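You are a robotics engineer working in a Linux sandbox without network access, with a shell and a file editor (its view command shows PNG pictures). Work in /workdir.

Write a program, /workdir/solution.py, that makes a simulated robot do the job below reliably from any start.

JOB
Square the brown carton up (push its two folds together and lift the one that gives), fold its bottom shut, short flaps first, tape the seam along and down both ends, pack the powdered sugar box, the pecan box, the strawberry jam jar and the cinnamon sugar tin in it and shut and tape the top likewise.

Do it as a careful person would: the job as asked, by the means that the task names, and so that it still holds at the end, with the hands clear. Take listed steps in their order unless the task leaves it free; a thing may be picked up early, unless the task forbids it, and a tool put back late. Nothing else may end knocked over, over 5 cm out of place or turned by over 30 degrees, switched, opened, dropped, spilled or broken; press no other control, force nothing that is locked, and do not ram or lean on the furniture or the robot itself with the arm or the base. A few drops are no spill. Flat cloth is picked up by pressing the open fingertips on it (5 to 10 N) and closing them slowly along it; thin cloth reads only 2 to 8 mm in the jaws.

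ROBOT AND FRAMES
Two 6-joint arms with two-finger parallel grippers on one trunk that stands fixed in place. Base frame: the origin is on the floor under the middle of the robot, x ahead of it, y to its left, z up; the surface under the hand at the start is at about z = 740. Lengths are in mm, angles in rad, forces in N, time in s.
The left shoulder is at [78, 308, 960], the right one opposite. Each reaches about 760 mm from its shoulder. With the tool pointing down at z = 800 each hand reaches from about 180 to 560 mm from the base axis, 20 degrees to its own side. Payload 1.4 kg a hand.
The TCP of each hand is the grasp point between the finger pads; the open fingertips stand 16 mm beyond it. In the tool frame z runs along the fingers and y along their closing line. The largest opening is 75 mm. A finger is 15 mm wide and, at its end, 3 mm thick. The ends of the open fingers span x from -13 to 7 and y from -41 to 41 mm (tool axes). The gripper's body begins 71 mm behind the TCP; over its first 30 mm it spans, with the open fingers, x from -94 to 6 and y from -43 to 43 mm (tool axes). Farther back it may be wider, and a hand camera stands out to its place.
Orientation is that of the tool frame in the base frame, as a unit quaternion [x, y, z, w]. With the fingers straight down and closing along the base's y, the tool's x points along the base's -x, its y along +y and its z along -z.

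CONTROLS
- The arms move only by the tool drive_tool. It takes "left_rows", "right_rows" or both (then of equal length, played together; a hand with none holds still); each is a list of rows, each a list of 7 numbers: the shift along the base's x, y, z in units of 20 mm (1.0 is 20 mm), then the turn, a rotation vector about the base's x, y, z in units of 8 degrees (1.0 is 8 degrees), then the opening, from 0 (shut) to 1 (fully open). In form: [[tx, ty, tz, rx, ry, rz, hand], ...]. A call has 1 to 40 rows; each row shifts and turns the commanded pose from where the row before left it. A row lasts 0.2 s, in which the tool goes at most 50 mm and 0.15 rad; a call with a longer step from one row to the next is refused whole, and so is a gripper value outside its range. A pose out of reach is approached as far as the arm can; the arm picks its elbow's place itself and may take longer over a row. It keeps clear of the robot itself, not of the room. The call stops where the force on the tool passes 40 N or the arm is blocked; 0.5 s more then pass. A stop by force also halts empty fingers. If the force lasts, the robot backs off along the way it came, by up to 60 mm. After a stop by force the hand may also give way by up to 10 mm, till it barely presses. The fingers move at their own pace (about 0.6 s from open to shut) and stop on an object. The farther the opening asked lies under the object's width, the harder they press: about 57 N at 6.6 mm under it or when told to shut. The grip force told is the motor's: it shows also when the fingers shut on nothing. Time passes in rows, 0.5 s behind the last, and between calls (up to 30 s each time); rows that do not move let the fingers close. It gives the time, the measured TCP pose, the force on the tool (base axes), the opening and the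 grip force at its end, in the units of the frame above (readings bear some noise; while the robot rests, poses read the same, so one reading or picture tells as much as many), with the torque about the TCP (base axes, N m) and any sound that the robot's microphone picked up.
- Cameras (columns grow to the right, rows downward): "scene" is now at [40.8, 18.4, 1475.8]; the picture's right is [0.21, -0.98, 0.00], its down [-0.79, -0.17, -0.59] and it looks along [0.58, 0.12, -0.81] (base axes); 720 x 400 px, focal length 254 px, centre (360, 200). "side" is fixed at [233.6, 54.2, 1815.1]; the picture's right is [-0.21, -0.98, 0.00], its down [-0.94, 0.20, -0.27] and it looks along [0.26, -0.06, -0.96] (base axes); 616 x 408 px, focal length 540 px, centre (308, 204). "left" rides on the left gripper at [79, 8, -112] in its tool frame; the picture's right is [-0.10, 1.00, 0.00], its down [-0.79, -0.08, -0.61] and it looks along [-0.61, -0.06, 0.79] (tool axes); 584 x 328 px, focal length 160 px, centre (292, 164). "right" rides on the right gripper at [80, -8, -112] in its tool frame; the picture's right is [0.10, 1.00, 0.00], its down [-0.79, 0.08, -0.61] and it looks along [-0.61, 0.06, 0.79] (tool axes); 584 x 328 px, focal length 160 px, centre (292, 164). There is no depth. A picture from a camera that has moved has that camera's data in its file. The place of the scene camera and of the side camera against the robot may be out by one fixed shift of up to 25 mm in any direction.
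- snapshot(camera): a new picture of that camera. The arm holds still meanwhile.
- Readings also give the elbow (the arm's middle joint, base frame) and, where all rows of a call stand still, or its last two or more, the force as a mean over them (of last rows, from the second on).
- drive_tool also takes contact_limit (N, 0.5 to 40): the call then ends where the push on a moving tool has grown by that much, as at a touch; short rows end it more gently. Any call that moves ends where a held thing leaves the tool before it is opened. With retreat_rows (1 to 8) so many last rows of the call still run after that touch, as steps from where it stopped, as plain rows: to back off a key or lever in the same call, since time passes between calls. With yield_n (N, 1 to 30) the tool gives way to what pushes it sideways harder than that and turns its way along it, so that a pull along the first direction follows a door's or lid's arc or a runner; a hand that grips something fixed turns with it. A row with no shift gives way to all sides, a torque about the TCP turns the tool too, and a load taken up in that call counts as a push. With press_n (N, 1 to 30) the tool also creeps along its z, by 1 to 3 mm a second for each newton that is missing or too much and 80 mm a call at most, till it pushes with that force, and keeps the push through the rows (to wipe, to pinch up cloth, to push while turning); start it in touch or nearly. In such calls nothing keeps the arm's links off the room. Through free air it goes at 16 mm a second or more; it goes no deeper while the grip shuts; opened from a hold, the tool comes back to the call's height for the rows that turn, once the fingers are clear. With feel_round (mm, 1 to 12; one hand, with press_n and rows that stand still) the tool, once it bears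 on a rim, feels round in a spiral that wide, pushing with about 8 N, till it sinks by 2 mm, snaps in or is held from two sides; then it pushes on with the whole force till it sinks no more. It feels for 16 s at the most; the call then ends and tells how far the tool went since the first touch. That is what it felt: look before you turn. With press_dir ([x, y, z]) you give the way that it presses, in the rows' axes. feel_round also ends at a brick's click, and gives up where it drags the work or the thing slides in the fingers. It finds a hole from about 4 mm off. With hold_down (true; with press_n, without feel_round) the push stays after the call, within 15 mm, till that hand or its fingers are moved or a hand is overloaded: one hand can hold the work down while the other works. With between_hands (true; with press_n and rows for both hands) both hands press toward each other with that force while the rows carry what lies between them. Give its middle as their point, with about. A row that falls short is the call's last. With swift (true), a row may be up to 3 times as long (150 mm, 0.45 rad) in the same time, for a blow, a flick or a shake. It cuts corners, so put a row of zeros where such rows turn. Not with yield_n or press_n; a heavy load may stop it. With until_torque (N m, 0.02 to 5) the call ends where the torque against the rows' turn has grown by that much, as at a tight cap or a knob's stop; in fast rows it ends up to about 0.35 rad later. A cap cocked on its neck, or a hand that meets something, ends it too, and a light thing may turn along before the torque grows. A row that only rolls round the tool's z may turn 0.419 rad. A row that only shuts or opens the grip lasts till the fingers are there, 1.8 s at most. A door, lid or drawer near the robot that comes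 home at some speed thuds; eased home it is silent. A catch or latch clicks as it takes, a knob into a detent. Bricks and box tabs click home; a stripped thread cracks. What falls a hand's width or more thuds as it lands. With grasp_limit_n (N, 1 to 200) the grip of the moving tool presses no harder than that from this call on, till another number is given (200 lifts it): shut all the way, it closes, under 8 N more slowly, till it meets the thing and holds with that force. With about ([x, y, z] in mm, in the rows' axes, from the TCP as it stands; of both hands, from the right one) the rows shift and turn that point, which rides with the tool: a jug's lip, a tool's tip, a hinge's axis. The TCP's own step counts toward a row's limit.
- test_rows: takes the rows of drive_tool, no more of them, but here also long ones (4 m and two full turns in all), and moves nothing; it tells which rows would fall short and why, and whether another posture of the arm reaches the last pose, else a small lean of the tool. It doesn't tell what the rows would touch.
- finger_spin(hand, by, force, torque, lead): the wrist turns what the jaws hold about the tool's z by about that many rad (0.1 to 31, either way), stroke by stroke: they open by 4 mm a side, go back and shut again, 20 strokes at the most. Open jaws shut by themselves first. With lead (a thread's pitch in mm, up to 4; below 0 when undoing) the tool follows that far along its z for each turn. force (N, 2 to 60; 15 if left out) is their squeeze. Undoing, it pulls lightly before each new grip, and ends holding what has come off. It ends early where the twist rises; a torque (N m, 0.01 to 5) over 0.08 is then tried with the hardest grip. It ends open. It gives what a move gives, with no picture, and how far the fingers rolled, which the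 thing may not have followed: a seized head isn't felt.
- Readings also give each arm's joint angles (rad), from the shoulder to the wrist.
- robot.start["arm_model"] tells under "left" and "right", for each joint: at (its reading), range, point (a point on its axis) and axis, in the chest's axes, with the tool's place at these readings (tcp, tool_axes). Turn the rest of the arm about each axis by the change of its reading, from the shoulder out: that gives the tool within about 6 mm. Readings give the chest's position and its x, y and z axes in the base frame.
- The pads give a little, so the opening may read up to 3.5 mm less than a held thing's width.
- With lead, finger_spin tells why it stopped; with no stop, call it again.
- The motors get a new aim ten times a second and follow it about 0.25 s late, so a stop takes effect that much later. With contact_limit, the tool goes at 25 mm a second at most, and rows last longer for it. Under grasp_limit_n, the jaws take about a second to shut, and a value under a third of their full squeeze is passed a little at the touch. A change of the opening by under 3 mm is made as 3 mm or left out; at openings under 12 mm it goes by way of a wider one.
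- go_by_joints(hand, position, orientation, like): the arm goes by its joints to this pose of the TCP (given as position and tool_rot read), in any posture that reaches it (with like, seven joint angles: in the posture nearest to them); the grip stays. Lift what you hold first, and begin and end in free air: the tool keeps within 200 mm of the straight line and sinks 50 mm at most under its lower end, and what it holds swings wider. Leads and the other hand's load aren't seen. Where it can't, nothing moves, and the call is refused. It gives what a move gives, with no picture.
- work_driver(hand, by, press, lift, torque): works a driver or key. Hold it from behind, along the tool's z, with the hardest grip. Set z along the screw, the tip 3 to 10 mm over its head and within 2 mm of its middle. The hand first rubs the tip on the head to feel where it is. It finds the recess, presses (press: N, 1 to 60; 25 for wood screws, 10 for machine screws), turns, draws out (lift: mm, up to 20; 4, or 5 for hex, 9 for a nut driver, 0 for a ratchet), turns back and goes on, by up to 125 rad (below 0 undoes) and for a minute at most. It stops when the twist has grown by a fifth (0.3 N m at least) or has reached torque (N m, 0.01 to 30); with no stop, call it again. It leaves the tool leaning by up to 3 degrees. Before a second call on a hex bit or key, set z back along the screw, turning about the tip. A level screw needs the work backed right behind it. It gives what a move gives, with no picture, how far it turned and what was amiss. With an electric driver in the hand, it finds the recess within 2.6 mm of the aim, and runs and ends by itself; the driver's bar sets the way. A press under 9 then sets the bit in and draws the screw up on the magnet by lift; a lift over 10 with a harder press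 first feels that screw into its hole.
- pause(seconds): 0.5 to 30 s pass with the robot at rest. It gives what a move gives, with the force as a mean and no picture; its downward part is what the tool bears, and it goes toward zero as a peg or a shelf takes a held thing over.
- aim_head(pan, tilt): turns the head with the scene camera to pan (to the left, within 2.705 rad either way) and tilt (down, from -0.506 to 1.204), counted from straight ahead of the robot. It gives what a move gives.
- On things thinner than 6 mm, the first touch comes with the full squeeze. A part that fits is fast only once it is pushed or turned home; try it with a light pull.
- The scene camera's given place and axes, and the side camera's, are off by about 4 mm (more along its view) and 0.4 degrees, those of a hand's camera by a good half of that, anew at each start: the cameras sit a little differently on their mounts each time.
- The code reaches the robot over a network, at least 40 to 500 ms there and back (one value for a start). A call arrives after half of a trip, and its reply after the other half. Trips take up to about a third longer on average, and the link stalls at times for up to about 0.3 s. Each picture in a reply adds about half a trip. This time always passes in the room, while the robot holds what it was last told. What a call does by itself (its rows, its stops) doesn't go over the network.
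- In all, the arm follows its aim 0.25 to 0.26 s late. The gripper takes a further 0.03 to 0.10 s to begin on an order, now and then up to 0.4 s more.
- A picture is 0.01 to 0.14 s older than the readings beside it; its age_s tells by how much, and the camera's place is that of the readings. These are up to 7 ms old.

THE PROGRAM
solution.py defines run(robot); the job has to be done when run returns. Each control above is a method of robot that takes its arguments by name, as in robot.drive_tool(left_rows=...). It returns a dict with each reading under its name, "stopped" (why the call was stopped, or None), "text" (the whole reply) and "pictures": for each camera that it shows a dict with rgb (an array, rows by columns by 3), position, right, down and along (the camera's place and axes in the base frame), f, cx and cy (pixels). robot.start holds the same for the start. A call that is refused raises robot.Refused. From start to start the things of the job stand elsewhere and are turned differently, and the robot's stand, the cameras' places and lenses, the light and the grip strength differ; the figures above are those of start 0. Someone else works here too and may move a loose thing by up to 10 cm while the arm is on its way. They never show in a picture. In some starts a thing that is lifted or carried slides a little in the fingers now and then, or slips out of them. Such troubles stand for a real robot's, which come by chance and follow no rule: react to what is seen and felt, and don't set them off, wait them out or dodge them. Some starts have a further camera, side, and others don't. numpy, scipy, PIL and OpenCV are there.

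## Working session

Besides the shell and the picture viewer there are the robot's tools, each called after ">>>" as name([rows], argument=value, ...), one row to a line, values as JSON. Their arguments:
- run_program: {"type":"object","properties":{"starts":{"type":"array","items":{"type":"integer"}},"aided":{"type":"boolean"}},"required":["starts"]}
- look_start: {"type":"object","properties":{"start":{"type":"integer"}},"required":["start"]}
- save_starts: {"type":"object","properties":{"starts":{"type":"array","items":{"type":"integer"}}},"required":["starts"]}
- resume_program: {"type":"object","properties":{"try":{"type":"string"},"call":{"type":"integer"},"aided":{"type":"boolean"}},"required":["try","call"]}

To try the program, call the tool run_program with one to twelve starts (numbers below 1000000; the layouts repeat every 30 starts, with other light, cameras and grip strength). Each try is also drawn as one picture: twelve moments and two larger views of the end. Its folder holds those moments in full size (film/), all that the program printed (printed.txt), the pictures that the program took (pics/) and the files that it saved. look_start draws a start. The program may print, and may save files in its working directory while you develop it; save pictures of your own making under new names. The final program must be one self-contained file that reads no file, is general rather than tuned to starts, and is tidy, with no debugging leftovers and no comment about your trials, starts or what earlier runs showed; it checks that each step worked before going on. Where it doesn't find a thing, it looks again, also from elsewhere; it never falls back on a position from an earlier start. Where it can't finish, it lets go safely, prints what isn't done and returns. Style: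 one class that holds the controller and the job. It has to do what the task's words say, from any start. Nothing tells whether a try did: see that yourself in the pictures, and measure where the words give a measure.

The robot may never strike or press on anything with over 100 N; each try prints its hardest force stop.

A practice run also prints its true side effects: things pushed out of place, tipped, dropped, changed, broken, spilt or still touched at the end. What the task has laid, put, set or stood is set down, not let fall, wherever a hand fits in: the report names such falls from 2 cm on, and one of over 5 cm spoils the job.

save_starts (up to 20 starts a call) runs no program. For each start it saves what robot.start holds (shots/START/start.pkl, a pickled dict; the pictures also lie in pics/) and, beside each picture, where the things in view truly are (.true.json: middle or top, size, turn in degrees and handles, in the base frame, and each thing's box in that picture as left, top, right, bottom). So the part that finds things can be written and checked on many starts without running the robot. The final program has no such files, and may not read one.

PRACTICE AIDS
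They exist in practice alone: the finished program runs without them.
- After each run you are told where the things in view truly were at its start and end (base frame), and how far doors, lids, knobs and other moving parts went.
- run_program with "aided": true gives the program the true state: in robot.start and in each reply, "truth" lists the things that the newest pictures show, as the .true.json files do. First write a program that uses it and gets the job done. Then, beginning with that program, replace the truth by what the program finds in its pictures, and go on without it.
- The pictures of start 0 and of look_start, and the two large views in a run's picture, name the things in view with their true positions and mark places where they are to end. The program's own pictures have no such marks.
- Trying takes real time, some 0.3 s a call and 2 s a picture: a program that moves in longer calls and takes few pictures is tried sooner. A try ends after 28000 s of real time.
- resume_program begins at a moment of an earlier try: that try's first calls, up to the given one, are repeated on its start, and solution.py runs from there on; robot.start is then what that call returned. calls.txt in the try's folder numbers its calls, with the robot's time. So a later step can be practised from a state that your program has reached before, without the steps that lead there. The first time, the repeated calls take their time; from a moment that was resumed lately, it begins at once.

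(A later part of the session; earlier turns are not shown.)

>>> run_program(starts=[39,32,38,47,44], aided=true)

```text
start 39: the program ran to its end; ended at 286 s after 145 calls; force stops 4, the hardest at 40 N; side effects: none; picture: runs/093_start39/film.png
truly, at the start (base frame, mm): brown carton middle [487.0, -318.0, 742.0], turned -119.0 degrees; powdered sugar box middle [396.0, 40.0, 762.0], turned -67.0 degrees; brown carton inside top [444.0, -294.0, 813.0], turned -119.0 degrees; pecan box middle [434.0, -48.0, 760.0], turned -67.0 degrees; strawberry jam jar middle [486.0, 78.0, 766.0], turned -67.0 degrees; cinnamon sugar tin middle [524.0, -10.0, 764.0], turned -67.0 degrees; brown carton back bottom flap middle [340.0, -397.0, 751.0], turned to 0.0 degrees (shut 90.0, open 0.0); yellow napkin middle [486.0, 449.0, 764.0], its own corners [[453.0, 479.0, 741.0], [474.0, 331.0, 745.0], [515.0, 475.0, 799.0], [494.0, 573.0, 729.0]], 22% lying open; brown carton front bottom flap middle [407.0, -274.0, 742.0], turned to 0.0 degrees (shut 90.0, open 0.0); brown carton left bottom flap middle [425.0, -249.0, 748.0], turned to 0.0 degrees (shut 90.0, open 0.0); brown carton back wall middle [420.0, -441.0, 751.0], turned to 178.0 degrees (shut 90.0, open 0.0); brown carton left wall middle [502.0, -291.0, 748.0], turned to 2.0 degrees (shut 90.0, open 0.0); brown carton back top flap middle [500.0, -484.0, 751.0], turned to 0.0 degrees (shut 90.0, open 0.0); brown carton front top flap middle [567.0, -362.0, 742.0], turned to 0.0 degrees (shut 90.0, open 0.0); brown carton left top flap middle [578.0, -334.0, 748.0], turned to 0.0 degrees (shut 90.0, open 0.0)
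truly, at the end (base frame, mm): brown carton middle [525.0, -78.0, 771.0], turned -159.0 degrees; powdered sugar box middle [396.0, 40.0, 762.0], turned -67.0 degrees; brown carton inside top [512.0, -50.0, 853.0], turned -159.0 degrees; pecan box middle [434.0, -48.0, 760.0], turned -67.0 degrees; strawberry jam jar middle [486.0, 78.0, 766.0], turned -67.0 degrees; cinnamon sugar tin middle [525.0, 8.0, 764.0], turned -58.0 degrees; yellow napkin middle [486.0, 449.0, 764.0], its own corners [[453.0, 479.0, 741.0], [474.0, 331.0, 745.0], [515.0, 475.0, 799.0], [494.0, 573.0, 729.0]], 22% lying open; brown carton right top flap middle [442.0, -219.0, 812.0], turned to -0.9 degrees (shut 90.0, open 0.0); brown carton back top flap middle [519.0, -210.0, 878.0], turned to 1.4 degrees (shut 90.0, open 0.0); brown carton right wall middle [411.0, -140.0, 833.0], turned to 68.8 degrees (shut 90.0, open 0.0); brown carton back wall middle [487.0, -128.0, 901.0], turned to 111.2 degrees (shut 90.0, open 0.0); red tape gun middle [510.0, -673.0, 769.0], turned 16.0 degrees; brown carton right bottom flap middle [380.0, -61.0, 854.0], turned to -0.0 degrees (shut 90.0, open 0.0); brown carton back bottom flap middle [454.0, -45.0, 923.0], turned to -0.5 degrees (shut 90.0, open 0.0); brown carton front top flap middle [558.0, -161.0, 751.0], turned to 2.3 degrees (shut 90.0, open 0.0)
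truly, parts that move: brown carton back bottom flap turns from 90 (shut) to 0 (open) degrees: 0 at the start, -0.5 to 6.6 on the way, -0.5 at the end; brown carton front bottom flap turns from 90 (shut) to 0 (open) degrees: 0 at the start, 0 to 1.4 on the way, 1.4 at the end; brown carton left bottom flap turns from 90 (shut) to 0 (open) degrees: 0 at the start, 0 to 0.6 on the way, 0.5 at the end; brown carton back wall turns from 90 (shut) to 0 (open) degrees: 178 at the start, 45 to 178 on the way, 111.2 at the end; brown carton left wall turns from 90 (shut) to 0 (open) degrees: 2 at the start, 2 to 135 on the way, 68.8 at the end; brown carton back top flap turns from 90 (shut) to 0 (open) degrees: 0 at the start, 0 to 10.8 on the way, 1.4 at the end; brown carton front top flap turns from 90 (shut) to 0 (open) degrees: 0 at the start, 0 to 6.2 on the way, 2.3 at the end; brown carton left top flap turns from 90 (shut) to 0 (open) degrees: 0 at the start, 0 to 0 on the way, 0 at the end
Trouble with "stand the carton up": the left fingers have missed the flap
Trouble with "square the carton up": the carton does not show as it should
Trouble with "fold the short bottom flaps": stopped in row 2 (left hand): the force on the tool passed its limit at 40 N 
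While backing off: stopped in row 5 (left hand): the force on the tool passed its limit at 40 N 
Trouble with "fold the short bottom flaps": stopped in row 2 (left hand): the force on the tool passed its limit at 40 N 
While backing off: stopped in row 10 (left hand): the force on the tool passed its limit at 40 N 
fith@0 lata@5 sqca@28 stca@103! sqca@121! fosh@131! fosh@138! end@145 real 166s cpu 37 | c 506,-103,96 yaw -159 th 69 up[-2,-24,97]

start 32: the program ran to its end; ended at 1440 s after 606 calls; force stops 0; side effects: none; picture: runs/093_start32/film.png
truly, at the start (base frame, mm): brown carton middle [414.0, -271.0, 742.0], turned -99.0 degrees; powdered sugar box middle [472.0, -14.0, 762.0], turned 45.0 degrees; brown carton inside top [365.0, -263.0, 813.0], turned -99.0 degrees; pecan box middle [540.0, 54.0, 760.0], turned 45.0 degrees; strawberry jam jar middle [403.0, 56.0, 766.0], turned 45.0 degrees; cinnamon sugar tin middle [471.0, 123.0, 764.0], turned 45.0 degrees; brown carton front bottom flap middle [323.0, -257.0, 742.0], turned to 0.0 degrees (shut 90.0, open 0.0); brown carton left bottom flap middle [332.0, -228.0, 748.0], turned to 0.0 degrees (shut 90.0, open 0.0); brown carton back bottom flap middle [301.0, -395.0, 751.0], turned to 0.0 degrees (shut 90.0, open 0.0); brown carton left wall middle [418.0, -242.0, 748.0], turned to 2.0 degrees (shut 90.0, open 0.0); yellow napkin middle [436.0, 499.0, 764.0], its own corners [[403.0, 529.0, 741.0], [424.0, 381.0, 745.0], [465.0, 525.0, 799.0], [444.0, 623.0, 729.0]], 22% lying open; brown carton back wall middle [391.0, -410.0, 751.0], turned to 178.0 degrees (shut 90.0, open 0.0); brown carton left top flap middle [505.0, -256.0, 748.0], turned to 0.0 degrees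 (shut 90.0, open 0.0); brown carton front top flap middle [504.0, -286.0, 742.0], turned to 0.0 degrees (shut 90.0, open 0.0); brown carton back top flap middle [482.0, -424.0, 751.0], turned to 0.0 degrees (shut 90.0, open 0.0); red tape gun middle [446.0, -615.0, 769.0], turned 13.0 degrees
truly, at the end (base frame, mm): brown carton middle [491.0, -191.0, 866.0], turned 123.0 degrees; powdered sugar box middle [472.0, -14.0, 762.0], turned 45.0 degrees; brown carton inside top [431.0, -230.0, 916.0], turned 123.0 degrees; pecan box middle [540.0, 54.0, 760.0], turned 45.0 degrees; strawberry jam jar middle [403.0, 56.0, 766.0], turned 45.0 degrees; cinnamon sugar tin middle [471.0, 123.0, 764.0], turned 45.0 degrees; red tape gun middle [443.0, -629.0, 769.0], turned 14.0 degrees; yellow napkin middle [436.0, 499.0, 764.0], its own corners [[403.0, 529.0, 741.0], [424.0, 381.0, 745.0], [465.0, 525.0, 799.0], [444.0, 623.0, 729.0]], 22% lying open; brown carton left wall middle [485.0, -314.0, 866.0], turned to 88.4 degrees (shut 90.0, open 0.0); brown carton left top flap middle [485.0, -314.0, 779.0], turned to 0.0 degrees (shut 90.0, open 0.0); brown carton left bottom flap middle [466.0, -284.0, 918.0], turned to 89.8 degrees (shut 90.0, open 0.0); brown carton back wall middle [368.0, -266.0, 866.0], turned to 91.6 degrees (shut 90.0, open 0.0); brown carton back top flap middle [368.0, -266.0, 775.0], turned to 0.4 degrees (shut 90.0, open 0.0); brown carton back bottom flap middle [398.0, -247.0, 922.0], turned to 90.1 degrees (shut 90.0, open 0.0); brown carton front bottom flap middle [461.0, -211.0, 922.0], turned to 90.0 degrees (shut 90.0, open 0.0)
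truly, parts that move: brown carton front bottom flap turns from 90 (shut) to 0 (open) degrees: 0 at the start, 0 to 90.3 on the way, 90 at the end; brown carton left bottom flap turns from 90 (shut) to 0 (open) degrees: 0 at the start, 0 to 151 on the way, 89.8 at the end; brown carton back bottom flap turns from 90 (shut) to 0 (open) degrees: 0 at the start, -2.9 to 90.5 on the way, 90.1 at the end; brown carton left wall turns from 90 (shut) to 0 (open) degrees: 2 at the start, 2 to 135 on the way, 88.4 at the end; brown carton back wall turns from 90 (shut) to 0 (open) degrees: 178 at the start, 45 to 178 on the way, 91.6 at the end; brown carton left top flap turns from 90 (shut) to 0 (open) degrees: 0 at the start, 0 to 0 on the way, 0 at the end; brown carton front top flap turns from 90 (shut) to 0 (open) degrees: 0 at the start, -1.6 to 5.4 on the way, 0.4 at the end; brown carton back top flap turns from 90 (shut) to 0 (open) degrees: 0 at the start, -2.2 to 2.6 on the way, 0.4 at the end
Not done: tape the bottom; turn the carton over; pack the things; fold the short top flaps; fold the long top flaps; tape the top; put the tape gun back
fith@0 lata@5 sqca@22 stca@49 fosh@69 fosh@83 folo@97 tabo@154 tabo@192 tabo@244 tabo@276 tabo@364 tabo@419 tabo@457 tabo@494 tabo@531 tabo@568 end@606 real 809s cpu 53 | c 430,-229,126 yaw -57 th 88

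start 38: the program ran to its end; ended at 1382 s after 634 calls; force stops 0; side effects: none; picture: runs/093_start38/film.png
truly, at the start (base frame, mm): brown carton middle [556.0, -266.0, 742.0], turned -108.0 degrees; powdered sugar box middle [485.0, 123.0, 762.0], turned -108.0 degrees; brown carton inside top [509.0, -250.0, 813.0], turned -108.0 degrees; pecan box middle [455.0, 32.0, 760.0], turned -108.0 degrees; strawberry jam jar middle [578.0, 93.0, 766.0], turned -108.0 degrees; cinnamon sugar tin middle [548.0, 2.0, 764.0], turned -108.0 degrees; yellow napkin middle [486.0, 499.0, 764.0], its own corners [[453.0, 529.0, 741.0], [474.0, 381.0, 745.0], [515.0, 525.0, 799.0], [494.0, 623.0, 729.0]], 22% lying open; brown carton back bottom flap middle [426.0, -370.0, 751.0], turned to 0.0 degrees (shut 90.0, open 0.0); brown carton front bottom flap middle [469.0, -237.0, 742.0], turned to 0.0 degrees (shut 90.0, open 0.0); brown carton right bottom flap middle [420.0, -400.0, 744.0], turned to -0.0 degrees (shut 90.0, open 0.0); brown carton left bottom flap middle [482.0, -210.0, 748.0], turned to 0.0 degrees (shut 90.0, open 0.0); brown carton back wall middle [513.0, -399.0, 751.0], turned to 178.0 degrees (shut 90.0, open 0.0); brown carton left wall middle [565.0, -237.0, 748.0], turned to 2.0 degrees (shut 90.0, open 0.0); brown carton back top flap middle [600.0, -427.0, 751.0], turned to 0.0 degrees (shut 90.0, open 0.0); brown carton left top flap middle [649.0, -264.0, 748.0], turned to 0.0 degrees (shut 90.0, open 0.0); brown carton front top flap middle [643.0, -294.0, 742.0], turned to 0.0 degrees (shut 90.0, open 0.0)
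truly, at the end (base frame, mm): brown carton middle [352.0, -265.0, 866.0], turned -65.0 degrees; powdered sugar box middle [485.0, 123.0, 762.0], turned -108.0 degrees; brown carton inside top [418.0, -235.0, 916.0], turned -65.0 degrees; pecan box middle [455.0, 32.0, 760.0], turned -108.0 degrees; strawberry jam jar middle [578.0, 93.0, 766.0], turned -108.0 degrees; cinnamon sugar tin middle [548.0, 2.0, 764.0], turned -108.0 degrees; red tape gun middle [493.0, -656.0, 769.0], turned 17.0 degrees; yellow napkin middle [486.0, 499.0, 764.0], its own corners [[453.0, 529.0, 741.0], [474.0, 381.0, 745.0], [515.0, 525.0, 799.0], [494.0, 623.0, 729.0]], 22% lying open; brown carton right wall middle [460.0, -329.0, 866.0], turned to 89.1 degrees (shut 90.0, open 0.0); brown carton right top flap middle [460.0, -329.0, 779.0], turned to -0.0 degrees (shut 90.0, open 0.0); brown carton right bottom flap middle [446.0, -296.0, 918.0], turned to 89.9 degrees (shut 90.0, open 0.0); brown carton front bottom flap middle [385.0, -250.0, 922.0], turned to 90.2 degrees (shut 90.0, open 0.0); brown carton front top flap middle [353.0, -265.0, 775.0], turned to 1.5 degrees (shut 90.0, open 0.0)
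truly, parts that move: brown carton back bottom flap turns from 90 (shut) to 0 (open) degrees: 0 at the start, -3.6 to 90.5 on the way, 90.1 at the end; brown carton front bottom flap turns from 90 (shut) to 0 (open) degrees: 0 at the start, 0 to 90.2 on the way, 90.2 at the end; brown carton right bottom flap turns from 90 (shut) to 0 (open) degrees: -0 at the start, -0 to 156.6 on the way, 89.9 at the end; brown carton left bottom flap turns from 90 (shut) to 0 (open) degrees: 0 at the start, 0 to 156.9 on the way, 89.9 at the end; brown carton back wall turns from 90 (shut) to 0 (open) degrees: 178 at the start, 45 to 178 on the way, 90.9 at the end; brown carton left wall turns from 90 (shut) to 0 (open) degrees: 2 at the start, 2 to 135 on the way, 89.1 at the end; brown carton back top flap turns from 90 (shut) to 0 (open) degrees: 0 at the start, -2.3 to 3 on the way, 0.6 at the end; brown carton left top flap turns from 90 (shut) to 0 (open) degrees: 0 at the start, 0 to 0 on the way, 0 at the end
Trouble with "stand the carton up": the left fingers have missed the flap
Trouble with "tape the bottom": stopped in row 7 (right hand): the held thing left the tool; the commanded pose is now the measured one
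Not done: tape the bottom; turn the carton over; pack the things; fold the short top flaps; fold the long top flaps; tape the top; put the tape gun back
fith@0 lata@5 sqca@24 stca@110! sqca@128 stca@156 fosh@172 fosh@189 folo@205 tabo@271 tabo@312 tabo@349 tabo@386 tabo@423 tabo@466 tabo@503 tabo@541! tabo@558 tabo@596 end@634 real 728s cpu 56

start 47: the program ran to its end; ended at 1527 s after 755 calls; force stops 0; side effects: none; picture: runs/093_start47/film.png
truly, at the start (base frame, mm): brown carton middle [508.0, -287.0, 742.0], turned -74.0 degrees; powdered sugar box middle [598.0, 160.0, 762.0], turned -116.0 degrees; brown carton inside top [460.0, -301.0, 813.0], turned -74.0 degrees; pecan box middle [556.0, 74.0, 760.0], turned -116.0 degrees; strawberry jam jar middle [686.0, 117.0, 766.0], turned -116.0 degrees; cinnamon sugar tin middle [644.0, 31.0, 764.0], turned -116.0 degrees; yellow napkin middle [536.0, 449.0, 764.0], its own corners [[503.0, 479.0, 741.0], [524.0, 331.0, 745.0], [565.0, 475.0, 799.0], [544.0, 573.0, 729.0]], 22% lying open; brown carton left bottom flap middle [416.0, -283.0, 748.0], turned to 0.0 degrees (shut 90.0, open 0.0); brown carton front bottom flap middle [420.0, -313.0, 742.0], turned to 0.0 degrees (shut 90.0, open 0.0); brown carton left wall middle [500.0, -258.0, 748.0], turned to 2.0 degrees (shut 90.0, open 0.0); brown carton back bottom flap middle [459.0, -447.0, 751.0], turned to 0.0 degrees (shut 90.0, open 0.0); brown carton left top flap middle [584.0, -234.0, 748.0], turned to 0.0 degrees (shut 90.0, open 0.0); brown carton back wall middle [547.0, -422.0, 751.0], turned to 178.0 degrees (shut 90.0, open 0.0); brown carton front top flap middle [596.0, -262.0, 742.0], turned to 0.0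 degrees (shut 90.0, open 0.0); brown carton back top flap middle [634.0, -397.0, 751.0], turned to 0.0 degrees (shut 90.0, open 0.0)
truly, at the end (base frame, mm): brown carton middle [375.0, -253.0, 799.0], turned 118.0 degrees; powdered sugar box middle [454.0, -167.0, 765.0], turned 26.0 degrees; brown carton inside top [438.0, -219.0, 748.0], turned 118.0 degrees; pecan box middle [495.0, -241.0, 763.0], turned -151.0 degrees; strawberry jam jar middle [686.0, 117.0, 766.0], turned -116.0 degrees; cinnamon sugar tin middle [662.0, 24.0, 764.0], turned -92.0 degrees; brown carton front top flap middle [376.0, -253.0, 890.0], turned to 0.4 degrees (shut 90.0, open 0.0); brown carton left top flap middle [487.0, -308.0, 885.0], turned to 0.2 degrees (shut 90.0, open 0.0); brown carton left wall middle [487.0, -309.0, 798.0], turned to 89.7 degrees (shut 90.0, open 0.0); yellow napkin middle [536.0, 449.0, 764.0], its own corners [[503.0, 479.0, 741.0], [524.0, 331.0, 745.0], [565.0, 475.0, 799.0], [544.0, 573.0, 729.0]], 22% lying open; brown carton left bottom flap middle [469.0, -278.0, 746.0], turned to 89.7 degrees (shut 90.0, open 0.0); brown carton back top flap middle [502.0, -185.0, 889.0], turned to 0.3 degrees (shut 90.0, open 0.0); brown carton front bottom flap middle [406.0, -236.0, 743.0], turned to 90.1 degrees (shut 90.0, open 0.0); brown carton right top flap middle [391.0, -128.0, 885.0], turned to -0.7 degrees (shut 90.0, open 0.0); red tape gun middle [519.0, -635.0, 769.0], turned 20.0 degrees; brown carton back wall middle [502.0, -185.0, 797.0], turned to 90.3 degrees (shut 90.0, open 0.0)
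truly, parts that move: brown carton left bottom flap turns from 90 (shut) to 0 (open) degrees: 0 at the start, 0 to 155.5 on the way, 89.7 at the end; brown carton front bottom flap turns from 90 (shut) to 0 (open) degrees: 0 at the start, -0.3 to 90.3 on the way, 90.1 at the end; brown carton left wall turns from 90 (shut) to 0 (open) degrees: 2 at the start, 2 to 135 on the way, 89.7 at the end; brown carton back bottom flap turns from 90 (shut) to 0 (open) degrees: 0 at the start, -1.6 to 90.5 on the way, 89.5 at the end; brown carton left top flap turns from 90 (shut) to 0 (open) degrees: 0 at the start, 0 to 0.2 on the way, 0.2 at the end; brown carton back wall turns from 90 (shut) to 0 (open) degrees: 178 at the start, 45 to 178 on the way, 90.3 at the end; brown carton front top flap turns from 90 (shut) to 0 (open) degrees: 0 at the start, -0.3 to 7.6 on the way, 0.4 at the end; brown carton back top flap turns from 90 (shut) to 0 (open) degrees: 0 at the start, -2.6 to 2.8 on the way, 0.3 at the end
Trouble with "tape the bottom": stopped in row 6 (right hand): the held thing left the tool; the commanded pose is now the measured one
Trouble with "pack the things": stopped in row 1 (left hand): the held thing left the tool; the commanded pose is now the measured one
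Trouble with "pack the things": the pecan box has been moved
Trouble with "pack the things": the fingers have missed the cinnamon sugar tin
fith@0 lata@5 sqca@22 stca@87 fosh@108 fosh@123 folo@137 tabo@200 tabo@243 tabo@341 tabo@377 tabo@414 tabo@450 tabo@486 tabo@521! tabo@538 tabo@574 tuca@577 path@597 path@618 path@641! path@662! path@692 path@712 path@735! end@755 real 844s cpu 78 | c 439,-219,58 yaw -62 th 90

start 44: the program ran to its end; ended at 1252 s after 572 calls; force stops 0; side effects: none; picture: runs/093_start44/film.png
truly, at the start (base frame, mm): brown carton middle [405.0, -114.0, 742.0], turned -118.0 degrees; powdered sugar box middle [308.0, 255.0, 762.0], turned -95.0 degrees; brown carton inside top [361.0, -90.0, 813.0], turned -118.0 degrees; pecan box middle [299.0, 160.0, 760.0], turned -95.0 degrees; strawberry jam jar middle [405.0, 246.0, 766.0], turned -95.0 degrees; cinnamon sugar tin middle [396.0, 151.0, 764.0], turned -95.0 degrees; toppings tray middle [351.0, 203.0, 746.0], turned -95.0 degrees; brown carton front bottom flap middle [324.0, -71.0, 742.0], turned to 0.0 degrees (shut 90.0, open 0.0); brown carton left bottom flap middle [341.0, -46.0, 748.0], turned to 0.0 degrees (shut 90.0, open 0.0); brown carton back bottom flap middle [258.0, -195.0, 751.0], turned to 0.0 degrees (shut 90.0, open 0.0); brown carton back wall middle [339.0, -237.0, 751.0], turned to 178.0 degrees (shut 90.0, open 0.0); brown carton left wall middle [419.0, -87.0, 748.0], turned to 2.0 degrees (shut 90.0, open 0.0); brown carton front top flap middle [485.0, -156.0, 742.0], turned to 0.0 degrees (shut 90.0, open 0.0); brown carton left top flap middle [496.0, -128.0, 748.0], turned to 0.0 degrees (shut 90.0, open 0.0); brown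 carton back top flap middle [420.0, -280.0, 751.0], turned to 0.0 degrees (shut 90.0, open 0.0); carton leaflet middle [733.0, -132.0, 873.0], turned -93.0 degrees
truly, at the end (base frame, mm): brown carton middle [374.0, -260.0, 866.0], turned -59.0 degrees; powdered sugar box middle [308.0, 255.0, 762.0], turned -95.0 degrees; brown carton inside top [435.0, -223.0, 916.0], turned -59.0 degrees; pecan box middle [299.0, 160.0, 760.0], turned -95.0 degrees; strawberry jam jar middle [405.0, 246.0, 766.0], turned -95.0 degrees; cinnamon sugar tin middle [396.0, 151.0, 764.0], turned -95.0 degrees; brown carton front bottom flap middle [405.0, -241.0, 922.0], turned to 89.7 degrees (shut 90.0, open 0.0); brown carton right bottom flap middle [470.0, -279.0, 918.0], turned to 90.0 degrees (shut 90.0, open 0.0); brown carton right wall middle [488.0, -309.0, 866.0], turned to 90.2 degrees (shut 90.0, open 0.0); brown carton back bottom flap middle [466.0, -203.0, 922.0], turned to 90.3 degrees (shut 90.0, open 0.0); brown carton front top flap middle [375.0, -260.0, 775.0], turned to 1.2 degrees (shut 90.0, open 0.0); red tape gun middle [453.0, -548.0, 769.0], turned 23.0 degrees; brown carton left bottom flap middle [401.0, -166.0, 918.0], turned to 90.0 degrees (shut 90.0, open 0.0); brown carton right top flap middle [488.0, -309.0, 779.0], turned to -0.0 degrees (shut 90.0, open 0.0); yellow napkin middle [436.0, 599.0, 764.0], its own corners [[403.0, 629.0, 741.0], [424.0, 481.0, 745.0], [465.0, 625.0, 799.0], [444.0, 723.0, 729.0]], 22% lying open; brown carton back wall middle [497.0, -185.0, 866.0], turned to 89.8 degrees (shut 90.0, open 0.0)
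truly, parts that move: brown carton front bottom flap turns from 90 (shut) to 0 (open) degrees: 0 at the start, -0.7 to 90.3 on the way, 89.7 at the end; brown carton left bottom flap turns from 90 (shut) to 0 (open) degrees: 0 at the start, -0.5 to 156.7 on the way, 90 at the end; brown carton back bottom flap turns from 90 (shut) to 0 (open) degrees: 0 at the start, -1.6 to 90.5 on the way, 90.3 at the end; brown carton back wall turns from 90 (shut) to 0 (open) degrees: 178 at the start, 45 to 178 on the way, 89.8 at the end; brown carton left wall turns from 90 (shut) to 0 (open) degrees: 2 at the start, 2 to 135 on the way, 90.2 at the end; brown carton front top flap turns from 90 (shut) to 0 (open) degrees: 0 at the start, -1.7 to 5.3 on the way, 1.2 at the end; brown carton left top flap turns from 90 (shut) to 0 (open) degrees: 0 at the start, 0 to 0 on the way, 0 at the end; brown carton back top flap turns from 90 (shut) to 0 (open) degrees: 0 at the start, -1.3 to 2.3 on the way, 0.3 at the end
Trouble with "tape the bottom": stopped in row 6 (right hand): the held thing left the tool; the commanded pose is now the measured one
Not done: tape the bottom; turn the carton over; pack the things; fold the short top flaps; fold the long top flaps; tape the top; put the tape gun back
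fith@0 lata@5 sqca@24 stca@85 fosh@112 fosh@126 folo@143 tabo@223 tabo@269 tabo@318 tabo@350 tabo@385 tabo@420 tabo@455 tabo@487 tabo@521 tabo@557! end@572 real 716s cpu 58 | c 435,-222,126 yaw -59 th 90
```

```bash
cd /workdir; ls; wc -l src/*.py; cat tools/lg.sh
```

```text
dev
pics
runs
shots
solution.py
src
src_090
src_091
src_092
start0
tools
view
   230 src/a_head.py
   351 src/b_ctl.py
   226 src/c_see.py
   245 src/c_things.py
   278 src/d_open.py
   123 src/e_flaps.py
   170 src/f_tape.py
    82 src/g_flip.py
   145 src/h_pack.py
    81 src/z_main.py
  1931 total
#!/bin/bash
# lg.sh run start from to : log lines of calls from..to without travels
awk -v a=${3:-0} -v b=${4:-99999} '/^#/{n=substr($1,2)+0} n>=a&&n<=b' /workdir/runs/$1_start$2/log.txt | grep -v "travel:[a-z_]* |[^>]*$" | cut -c1-${5:-190}
```

```bash
cd /workdir; cat src/a_head.py src/z_main.py
```

```text
"""Squares a flat carton, folds and tapes its bottom, packs four things, and shuts and tapes its top.

Lengths are in mm, angles in degrees and forces in N, all in the robot's base frame. In the
carton's own frame X runs along its length to the right, Y away from the robot and z up.
"""
import math
from itertools import product
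from types import SimpleNamespace as Record

import cv2
import numpy as np
from scipy.linalg import block_diag
from scipy.ndimage import map_coordinates
from scipy.spatial.transform import Rotation


class Trouble(Exception):
    """A step has not gone as it should."""


def vec(*parts):
    return np.array(parts, float)


def unit(v):
    return np.asarray(v, float) / np.linalg.norm(v)


def sin(angle):
    return math.sin(math.radians(angle))


def cos(angle):
    return math.cos(math.radians(angle))


def atan2(y, x):
    return math.degrees(math.atan2(y, x))


def wrap(angle, period=360):
    return (angle + period / 2) % period - period / 2


def rot_x(a):
    return np.array([[1, 0, 0], [0, cos(a), -sin(a)], [0, sin(a), cos(a)]])


def rot_y(a):
    return np.array([[cos(a), 0, sin(a)], [0, 1, 0], [-sin(a), 0, cos(a)]])


def rot_z(a):
    return np.array([[cos(a), -sin(a), 0], [sin(a), cos(a), 0], [0, 0, 1]])


def turn_of(rot):
    """The rotation vector of a matrix, in degrees."""
    return np.degrees(Rotation.from_matrix(rot).as_rotvec())


def turned(turn):
    """The matrix of a rotation vector in degrees."""
    return Rotation.from_rotvec(np.radians(turn)).as_matrix()


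def frame(z, x):
    """Axes with the given z, and x as near to the given one as can be."""
    z = unit(z)
    x = unit(x - z * (x @ z))
    return np.column_stack([x, np.cross(z, x), z])


def tool(heading, tilt, camera):
    """Fingers down, the camera toward one heading, then the tips swung by tilt toward another."""
    return rot_z(heading) @ rot_y(-tilt) @ rot_z(camera - heading) @ np.diag([1., -1, -1])


def way(point=None, rot=None, at=(0, 0, 0), grip=None, force=None):
    """A waypoint: the tool's own point `at` comes to `point` and pushes there with `force`.

    What is left out stays as it was.
    """
    return Record(point=point, rot=rot, at=vec(*at), grip=grip, force=force)


def changed(record, **changes):
    return Record(**{**vars(record), **changes})


def moved(w, shift=0, **changes):
    return changed(w, **{'point': w.point + shift, **changes})


def block(origin, rot, low, high):
    """A solid box as (middle, axes, half sizes)."""
    low, high = vec(*low), vec(*high)
    return origin + rot @ (low + high) / 2, rot, np.abs(high - low) / 2


def edge_points(middle, axes, half):
    """Points along the edges of a box."""
    grid = np.array(list(product(*(np.linspace(-h, h, math.ceil(h / 9) + 1) for h in half))))
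    return middle + grid[(np.abs(grid) >= half - 1e-6).sum(1) >= 2] @ axes.T


def box_plates(middle, axes, half):
    """The faces of a box. A plate is its middle, two half sides, and a row that is 1 for a disc."""
    sides = axes.T * half[:, None]
    return np.array([(middle + sign * sides[k], sides[k - 1], sides[k - 2], ZERO)
                     for k in range(3) for sign in (1, -1)])


def disc_plates(middle, axes, radius):
    """A disc across the z of the axes."""
    return np.array([(middle, axes[:, 0] * radius, axes[:, 1] * radius, vec(1, 1, 1))])


def placed(plates, origin, axes):
    """Plates that are given in a frame with this origin and these axes."""
    result = plates.copy()
    result[:, :3] = plates[:, :3] @ axes.T
    result[:, 0] += origin
    return result


def shifted(plates, pivot, move):
    """Plates turned about a pivot and shifted; the move is a shift and a rotation vector."""
    rot = turned(move[3:])
    return placed(plates, pivot - rot @ pivot + move[:3], rot)


def tube_plates(middle, axes, shear, upper, lower):
    """The carton's outer faces: four walls round the z of the axes, then the flaps at both ends."""
    x, y, z = axes.T
    slant, right, corner = x * cos(shear) + y * sin(shear), x * sin(shear) - y * cos(shear), CARD * sin(shear)
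    walls = dict(left=(-100 * x, -right, slant, 70, 54.5), right=(100 * x, right, slant, 70, 54.5),
                 near=(-70 * slant, -y, x, 100, 56.5), far=(70 * slant, y, x, 100, 56.5))
    plates = [(middle + place + out * CARD, side * (half + corner), z * high, ZERO)
              for place, out, side, half, high in walls.values()]
    for sign, flaps in ((1, upper), (-1, lower)):
        for name, (place, out, side, half, high) in walls.items():
            reach = (sign * z * cos(flaps[name]) - out * sin(flaps[name])) * (high + 14.5) / 2
            plates.append((middle + place + out * CARD + sign * z * high + reach, side * half, reach, ZERO))
    return np.array(plates)


def first_hit(plates, origin, rays):
    """How far along each ray the nearest plate lies, and which one it is."""
    sides = np.stack([plates[:, 1], plates[:, 2], np.cross(plates[:, 1], plates[:, 2])], 2)
    dual = np.linalg.inv(sides)
    start, run = dual @ (origin - plates[:, 0])[:, :, None], dual @ rays.T
    far = -start[:, 2] / (run[:, 2] + 1e-15)
    a, b = (np.abs(start[:, k] + far * run[:, k]) for k in (0, 1))
    inside = np.where(plates[:, 3, :1] > 0, np.hypot(a, b), np.maximum(a, b)) <= 1
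    far = np.where(inside & (far > 12), far, 1e6)
    return far.min(0), far.argmin(0)


UP, ZERO, LEVEL = vec(0, 0, 1), vec(0, 0, 0), np.eye(3)
TABLE = 740.
HANDS = ('left', 'right')

# The arms: joint ranges, joint stiffness (N m/rad), the tool's axes at the wrist, the fingertips.
LOW, HIGH = vec(-148, -88, 2, -88, -88, -118), vec(148, 118, 168, 88, 88, 118)
LOWEST_AIM = LOW + vec(1, 1, 16, .5, .5, .5)
STIFFNESS = vec(80, 80, 80, 10, 10, 10)
FARTHEST_LEAD = 100.
FLANGE = rot_y(90)
TIP = vec(-3, 0, 16)
OPEN = 75.

# The carton, between its creases, and the thickness of its card.
LENGTH, WIDTH, FLAP, CARD = 204., 144., 71.5, 3.8
HINGE_INVERTED, HINGE_UPRIGHT = 178.5, 109.
SIDES = ('left', 'right', 'near', 'far')
STRAIGHT, SHUT = dict.fromkeys(SIDES, 0), dict.fromkeys(SIDES, 90)

# The tape gun as it lies, x along its handle toward the roller: its parts and the roller's middle.
GUN_PARTS = (((-153, -28, 16), (-20, -6, 42)), ((-21, -46, 0), (87, 62, 58)),
             ((87, -63, 0), (154, -22, 58)))
ROLLER = vec(143, -52, 29)

# Its red handle and core, and the tool's pose on the handle for taping and for just moving it.
GUN_RED = np.vstack([box_plates(*block(ZERO, LEVEL, (-153, -28, 14), (-27, -7, 44))),
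                     disc_plates(vec(33, 8, 54), LEVEL, 37.5)])
TAPING_HOLD = way(vec(-50, -17, 29), rot_y(-22) @ frame(-UP, vec(1, 0, 0)))
MOVING_HOLD = way(vec(-68, -17, 29), tool(0, 42, 180))

# Things by name: size, the radius of a round one's label, its tint, and after what turn it looks the same.
THINGS = {'powdered sugar box': ((50, 80, 36), 0, 'blue', 180), 'pecan box': ((48, 76, 32), 0, 'green', 180),
          'strawberry jam jar': ((50, 50, 44), 19, 'white', 0), 'cinnamon sugar tin': ((55, 55, 40), 22.5, 'red', 0),
          'tray': ((202, 202, 10), 0, 'white', 90), 'tape gun': ((307, 125, 58), 0, 'red', 360)}

# Blends of log red, green and blue in which things stand out from whatever is round them.
TINTS = dict(card=(-.4, -.4, -.2), blue=(-.6, 0, .6), green=(-.6, 1, -.4), red=(1, -1, 0), white=(-.5, -.2, .7),
             tape=(.7, 0, -.7))

# Edges: how many directions are told apart, the slope of a faint one, and the grey level lost in grain.
DIRECTIONS, FAINT, DARK = 12, .012, 50

# How far off the scene camera's pose and the joints' zeros may be, and a hand besides that.
SCENE_DOUBT, JOINT_DOUBT = (15, 15, 15, .4, .4, .4), (.8, .8, 1.2, 2, 2, 3.5)
HAND_DOUBT = vec(3, 3, 3, .9, .9, .9)


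class Packer:
    """The controller of both arms, the cameras' measurements and the job."""

    def __init__(self, robot):
        self.robot = robot
        self.reply = robot.start
        self.arm = {}
        for hand, side in zip(HANDS, (1, -1)):
            arm = self.arm[hand] = Record(
                side=side, base=vec(*self.reply['chest position']) + vec(60, 300 * side, 0),
                grip=min(OPEN, self.reply[hand + '_grip_width']), at=ZERO, bias=ZERO, offset=np.zeros(6),
                weight=None, cargo=[], outline=[], trim=np.zeros(6))
            self.take_over(hand)
        self.scene_error = np.zeros(6)
        self.doubt = np.diag(np.square(SCENE_DOUBT + JOINT_DOUBT * 2))
        *self.things, self.tray, self.gun = (
            Record(name=name, size=vec(*size), disc=disc, tint=tint, period=period, foot=None, yaw=0,
                   held=None, done=False) for name, (size, disc, tint, period) in THINGS.items())
        for thing, end in zip(self.things, (-1, 1, -1, 1)):
            thing.end = end
        self.gun.home = self.gun.rest = self.gun.hold = None
        self.edge = self.carton = self.spot = None
        self.shapes, self.views, self.folded = {}, {}, []
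        self.sealed = self.attempt = 0

    # ------------------------------------------------------------------ the job

    def choose_spot(self):
        """The work spot: in reach of both hands, with room for the carton to turn beside the tray."""
        for y in range(-225, -266, -10):
            foot = vec(435 + (y + 225) / 4, y, TABLE)
            if self.gaps(foot[None], [self.thing_block(self.tray)])[0] > 145:
                break
        self.spot = Record(foot=foot, yaw=atan2(y - 300, foot[0] - 60) - 6.5)

    def withdraw(self, hand):
        """Draws a hand back out of the work; it keeps what it carries, but lets go of anything else."""
        arm, rot = self.arm[hand], self.pose(hand)[1]
        if arm.cargo and self.width(hand) < 12:
            self.load(hand)
            for thing in (*self.things, self.gun):
                if thing.held == hand:
                    thing.held, thing.foot = None, vec(*self.pose(hand)[0][:2], TABLE)
        if np.linalg.norm(self.aim(hand).point - self.aside(hand).point) > 30:
            if not arm.cargo and self.width(hand) > arm.grip + .8:
                self.go(rows=4, **{hand: way(self.where(hand), rot, arm.at, min(OPEN, self.width(hand) + 20), ZERO)})
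            self.let_go(**{hand: UP * 70 if arm.cargo else UP * 25 - rot[:, 2] * 65})

    def back_off(self):
        """Takes both hands aside after trouble, and looks at the carton afresh."""
        def look():
            if self.carton.hinge:
                self.look_at_flaps(anyhow=True)
            else:
                self.look(shears=(2, 20, 35, 50, 65, 78, 88), anyhow=True)

        for move, *hand in ((self.withdraw, 'right'), (self.withdraw, 'left'), (self.park, 'left'), (self.return_gun,),
                            (self.park, 'right'), (self.park, *HANDS), (look,)):
            try:
                move(*hand)
            except Trouble as trouble:
                print('While backing off:', trouble)

    def goals(self):
        """The job in its order: what is to be done, whether it is, the step toward it, and how often to take it."""
        def closing(end, name):
            return [(f'fold the short {name} flaps', lambda: self.sealed > end or not self.open_shorts(),
                     self.fold_next_short, 8),
                    (f'fold the long {name} flaps', lambda: self.sealed > end or self.carton.taped, self.shut_flaps, 5),
                    (f'tape the {name}', lambda: self.sealed > end, self.tape_further, 10)]

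        return [('find the things', lambda: self.spot, self.survey, 1),
                ('lay the tape gun ready', lambda: self.gun.rest, self.ready_gun, 4),
                ('square the carton up', lambda: self.carton.hinge or self.carton.shear > 76, self.square_up, 8),
                ('stand the carton up', lambda: self.sealed or self.carton.hinge, self.stand_up, 4),
                *closing(0, 'bottom'),
                ('turn the carton over', lambda: self.carton.hinge == HINGE_UPRIGHT, self.turn_over, 5),
                ('pack the things', lambda: all(thing.done for thing in self.things), self.pack, 24),
                *closing(1, 'top'),
                ('put the tape gun back', lambda: self.gun.done, self.put_gun_back, 4)]

    def take_step(self, name, step):
        try:
            step()
        except (Trouble, self.robot.Refused) as trouble:
            print(f'Trouble with "{name}": {trouble}')
            if self.spot:
                self.back_off()

    def work(self):
        """Takes the step toward the first goal that is not met, again and again."""
        goals = self.goals()
        attempts = [0] * len(goals)
        while (k := next((k for k, goal in enumerate(goals) if not goal[1]()), None)) is not None:
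            name, _, step, most = goals[k]
            if attempts[k] == most:
                return print('Not done:', '; '.join(goal[0] for goal in goals[k:]))
            self.attempt = attempts[k]
            attempts[k] += 1
            self.take_step(name, step)
        print('The carton is packed, and taped at both ends.')


def run(robot):
    Packer(robot).work()
```

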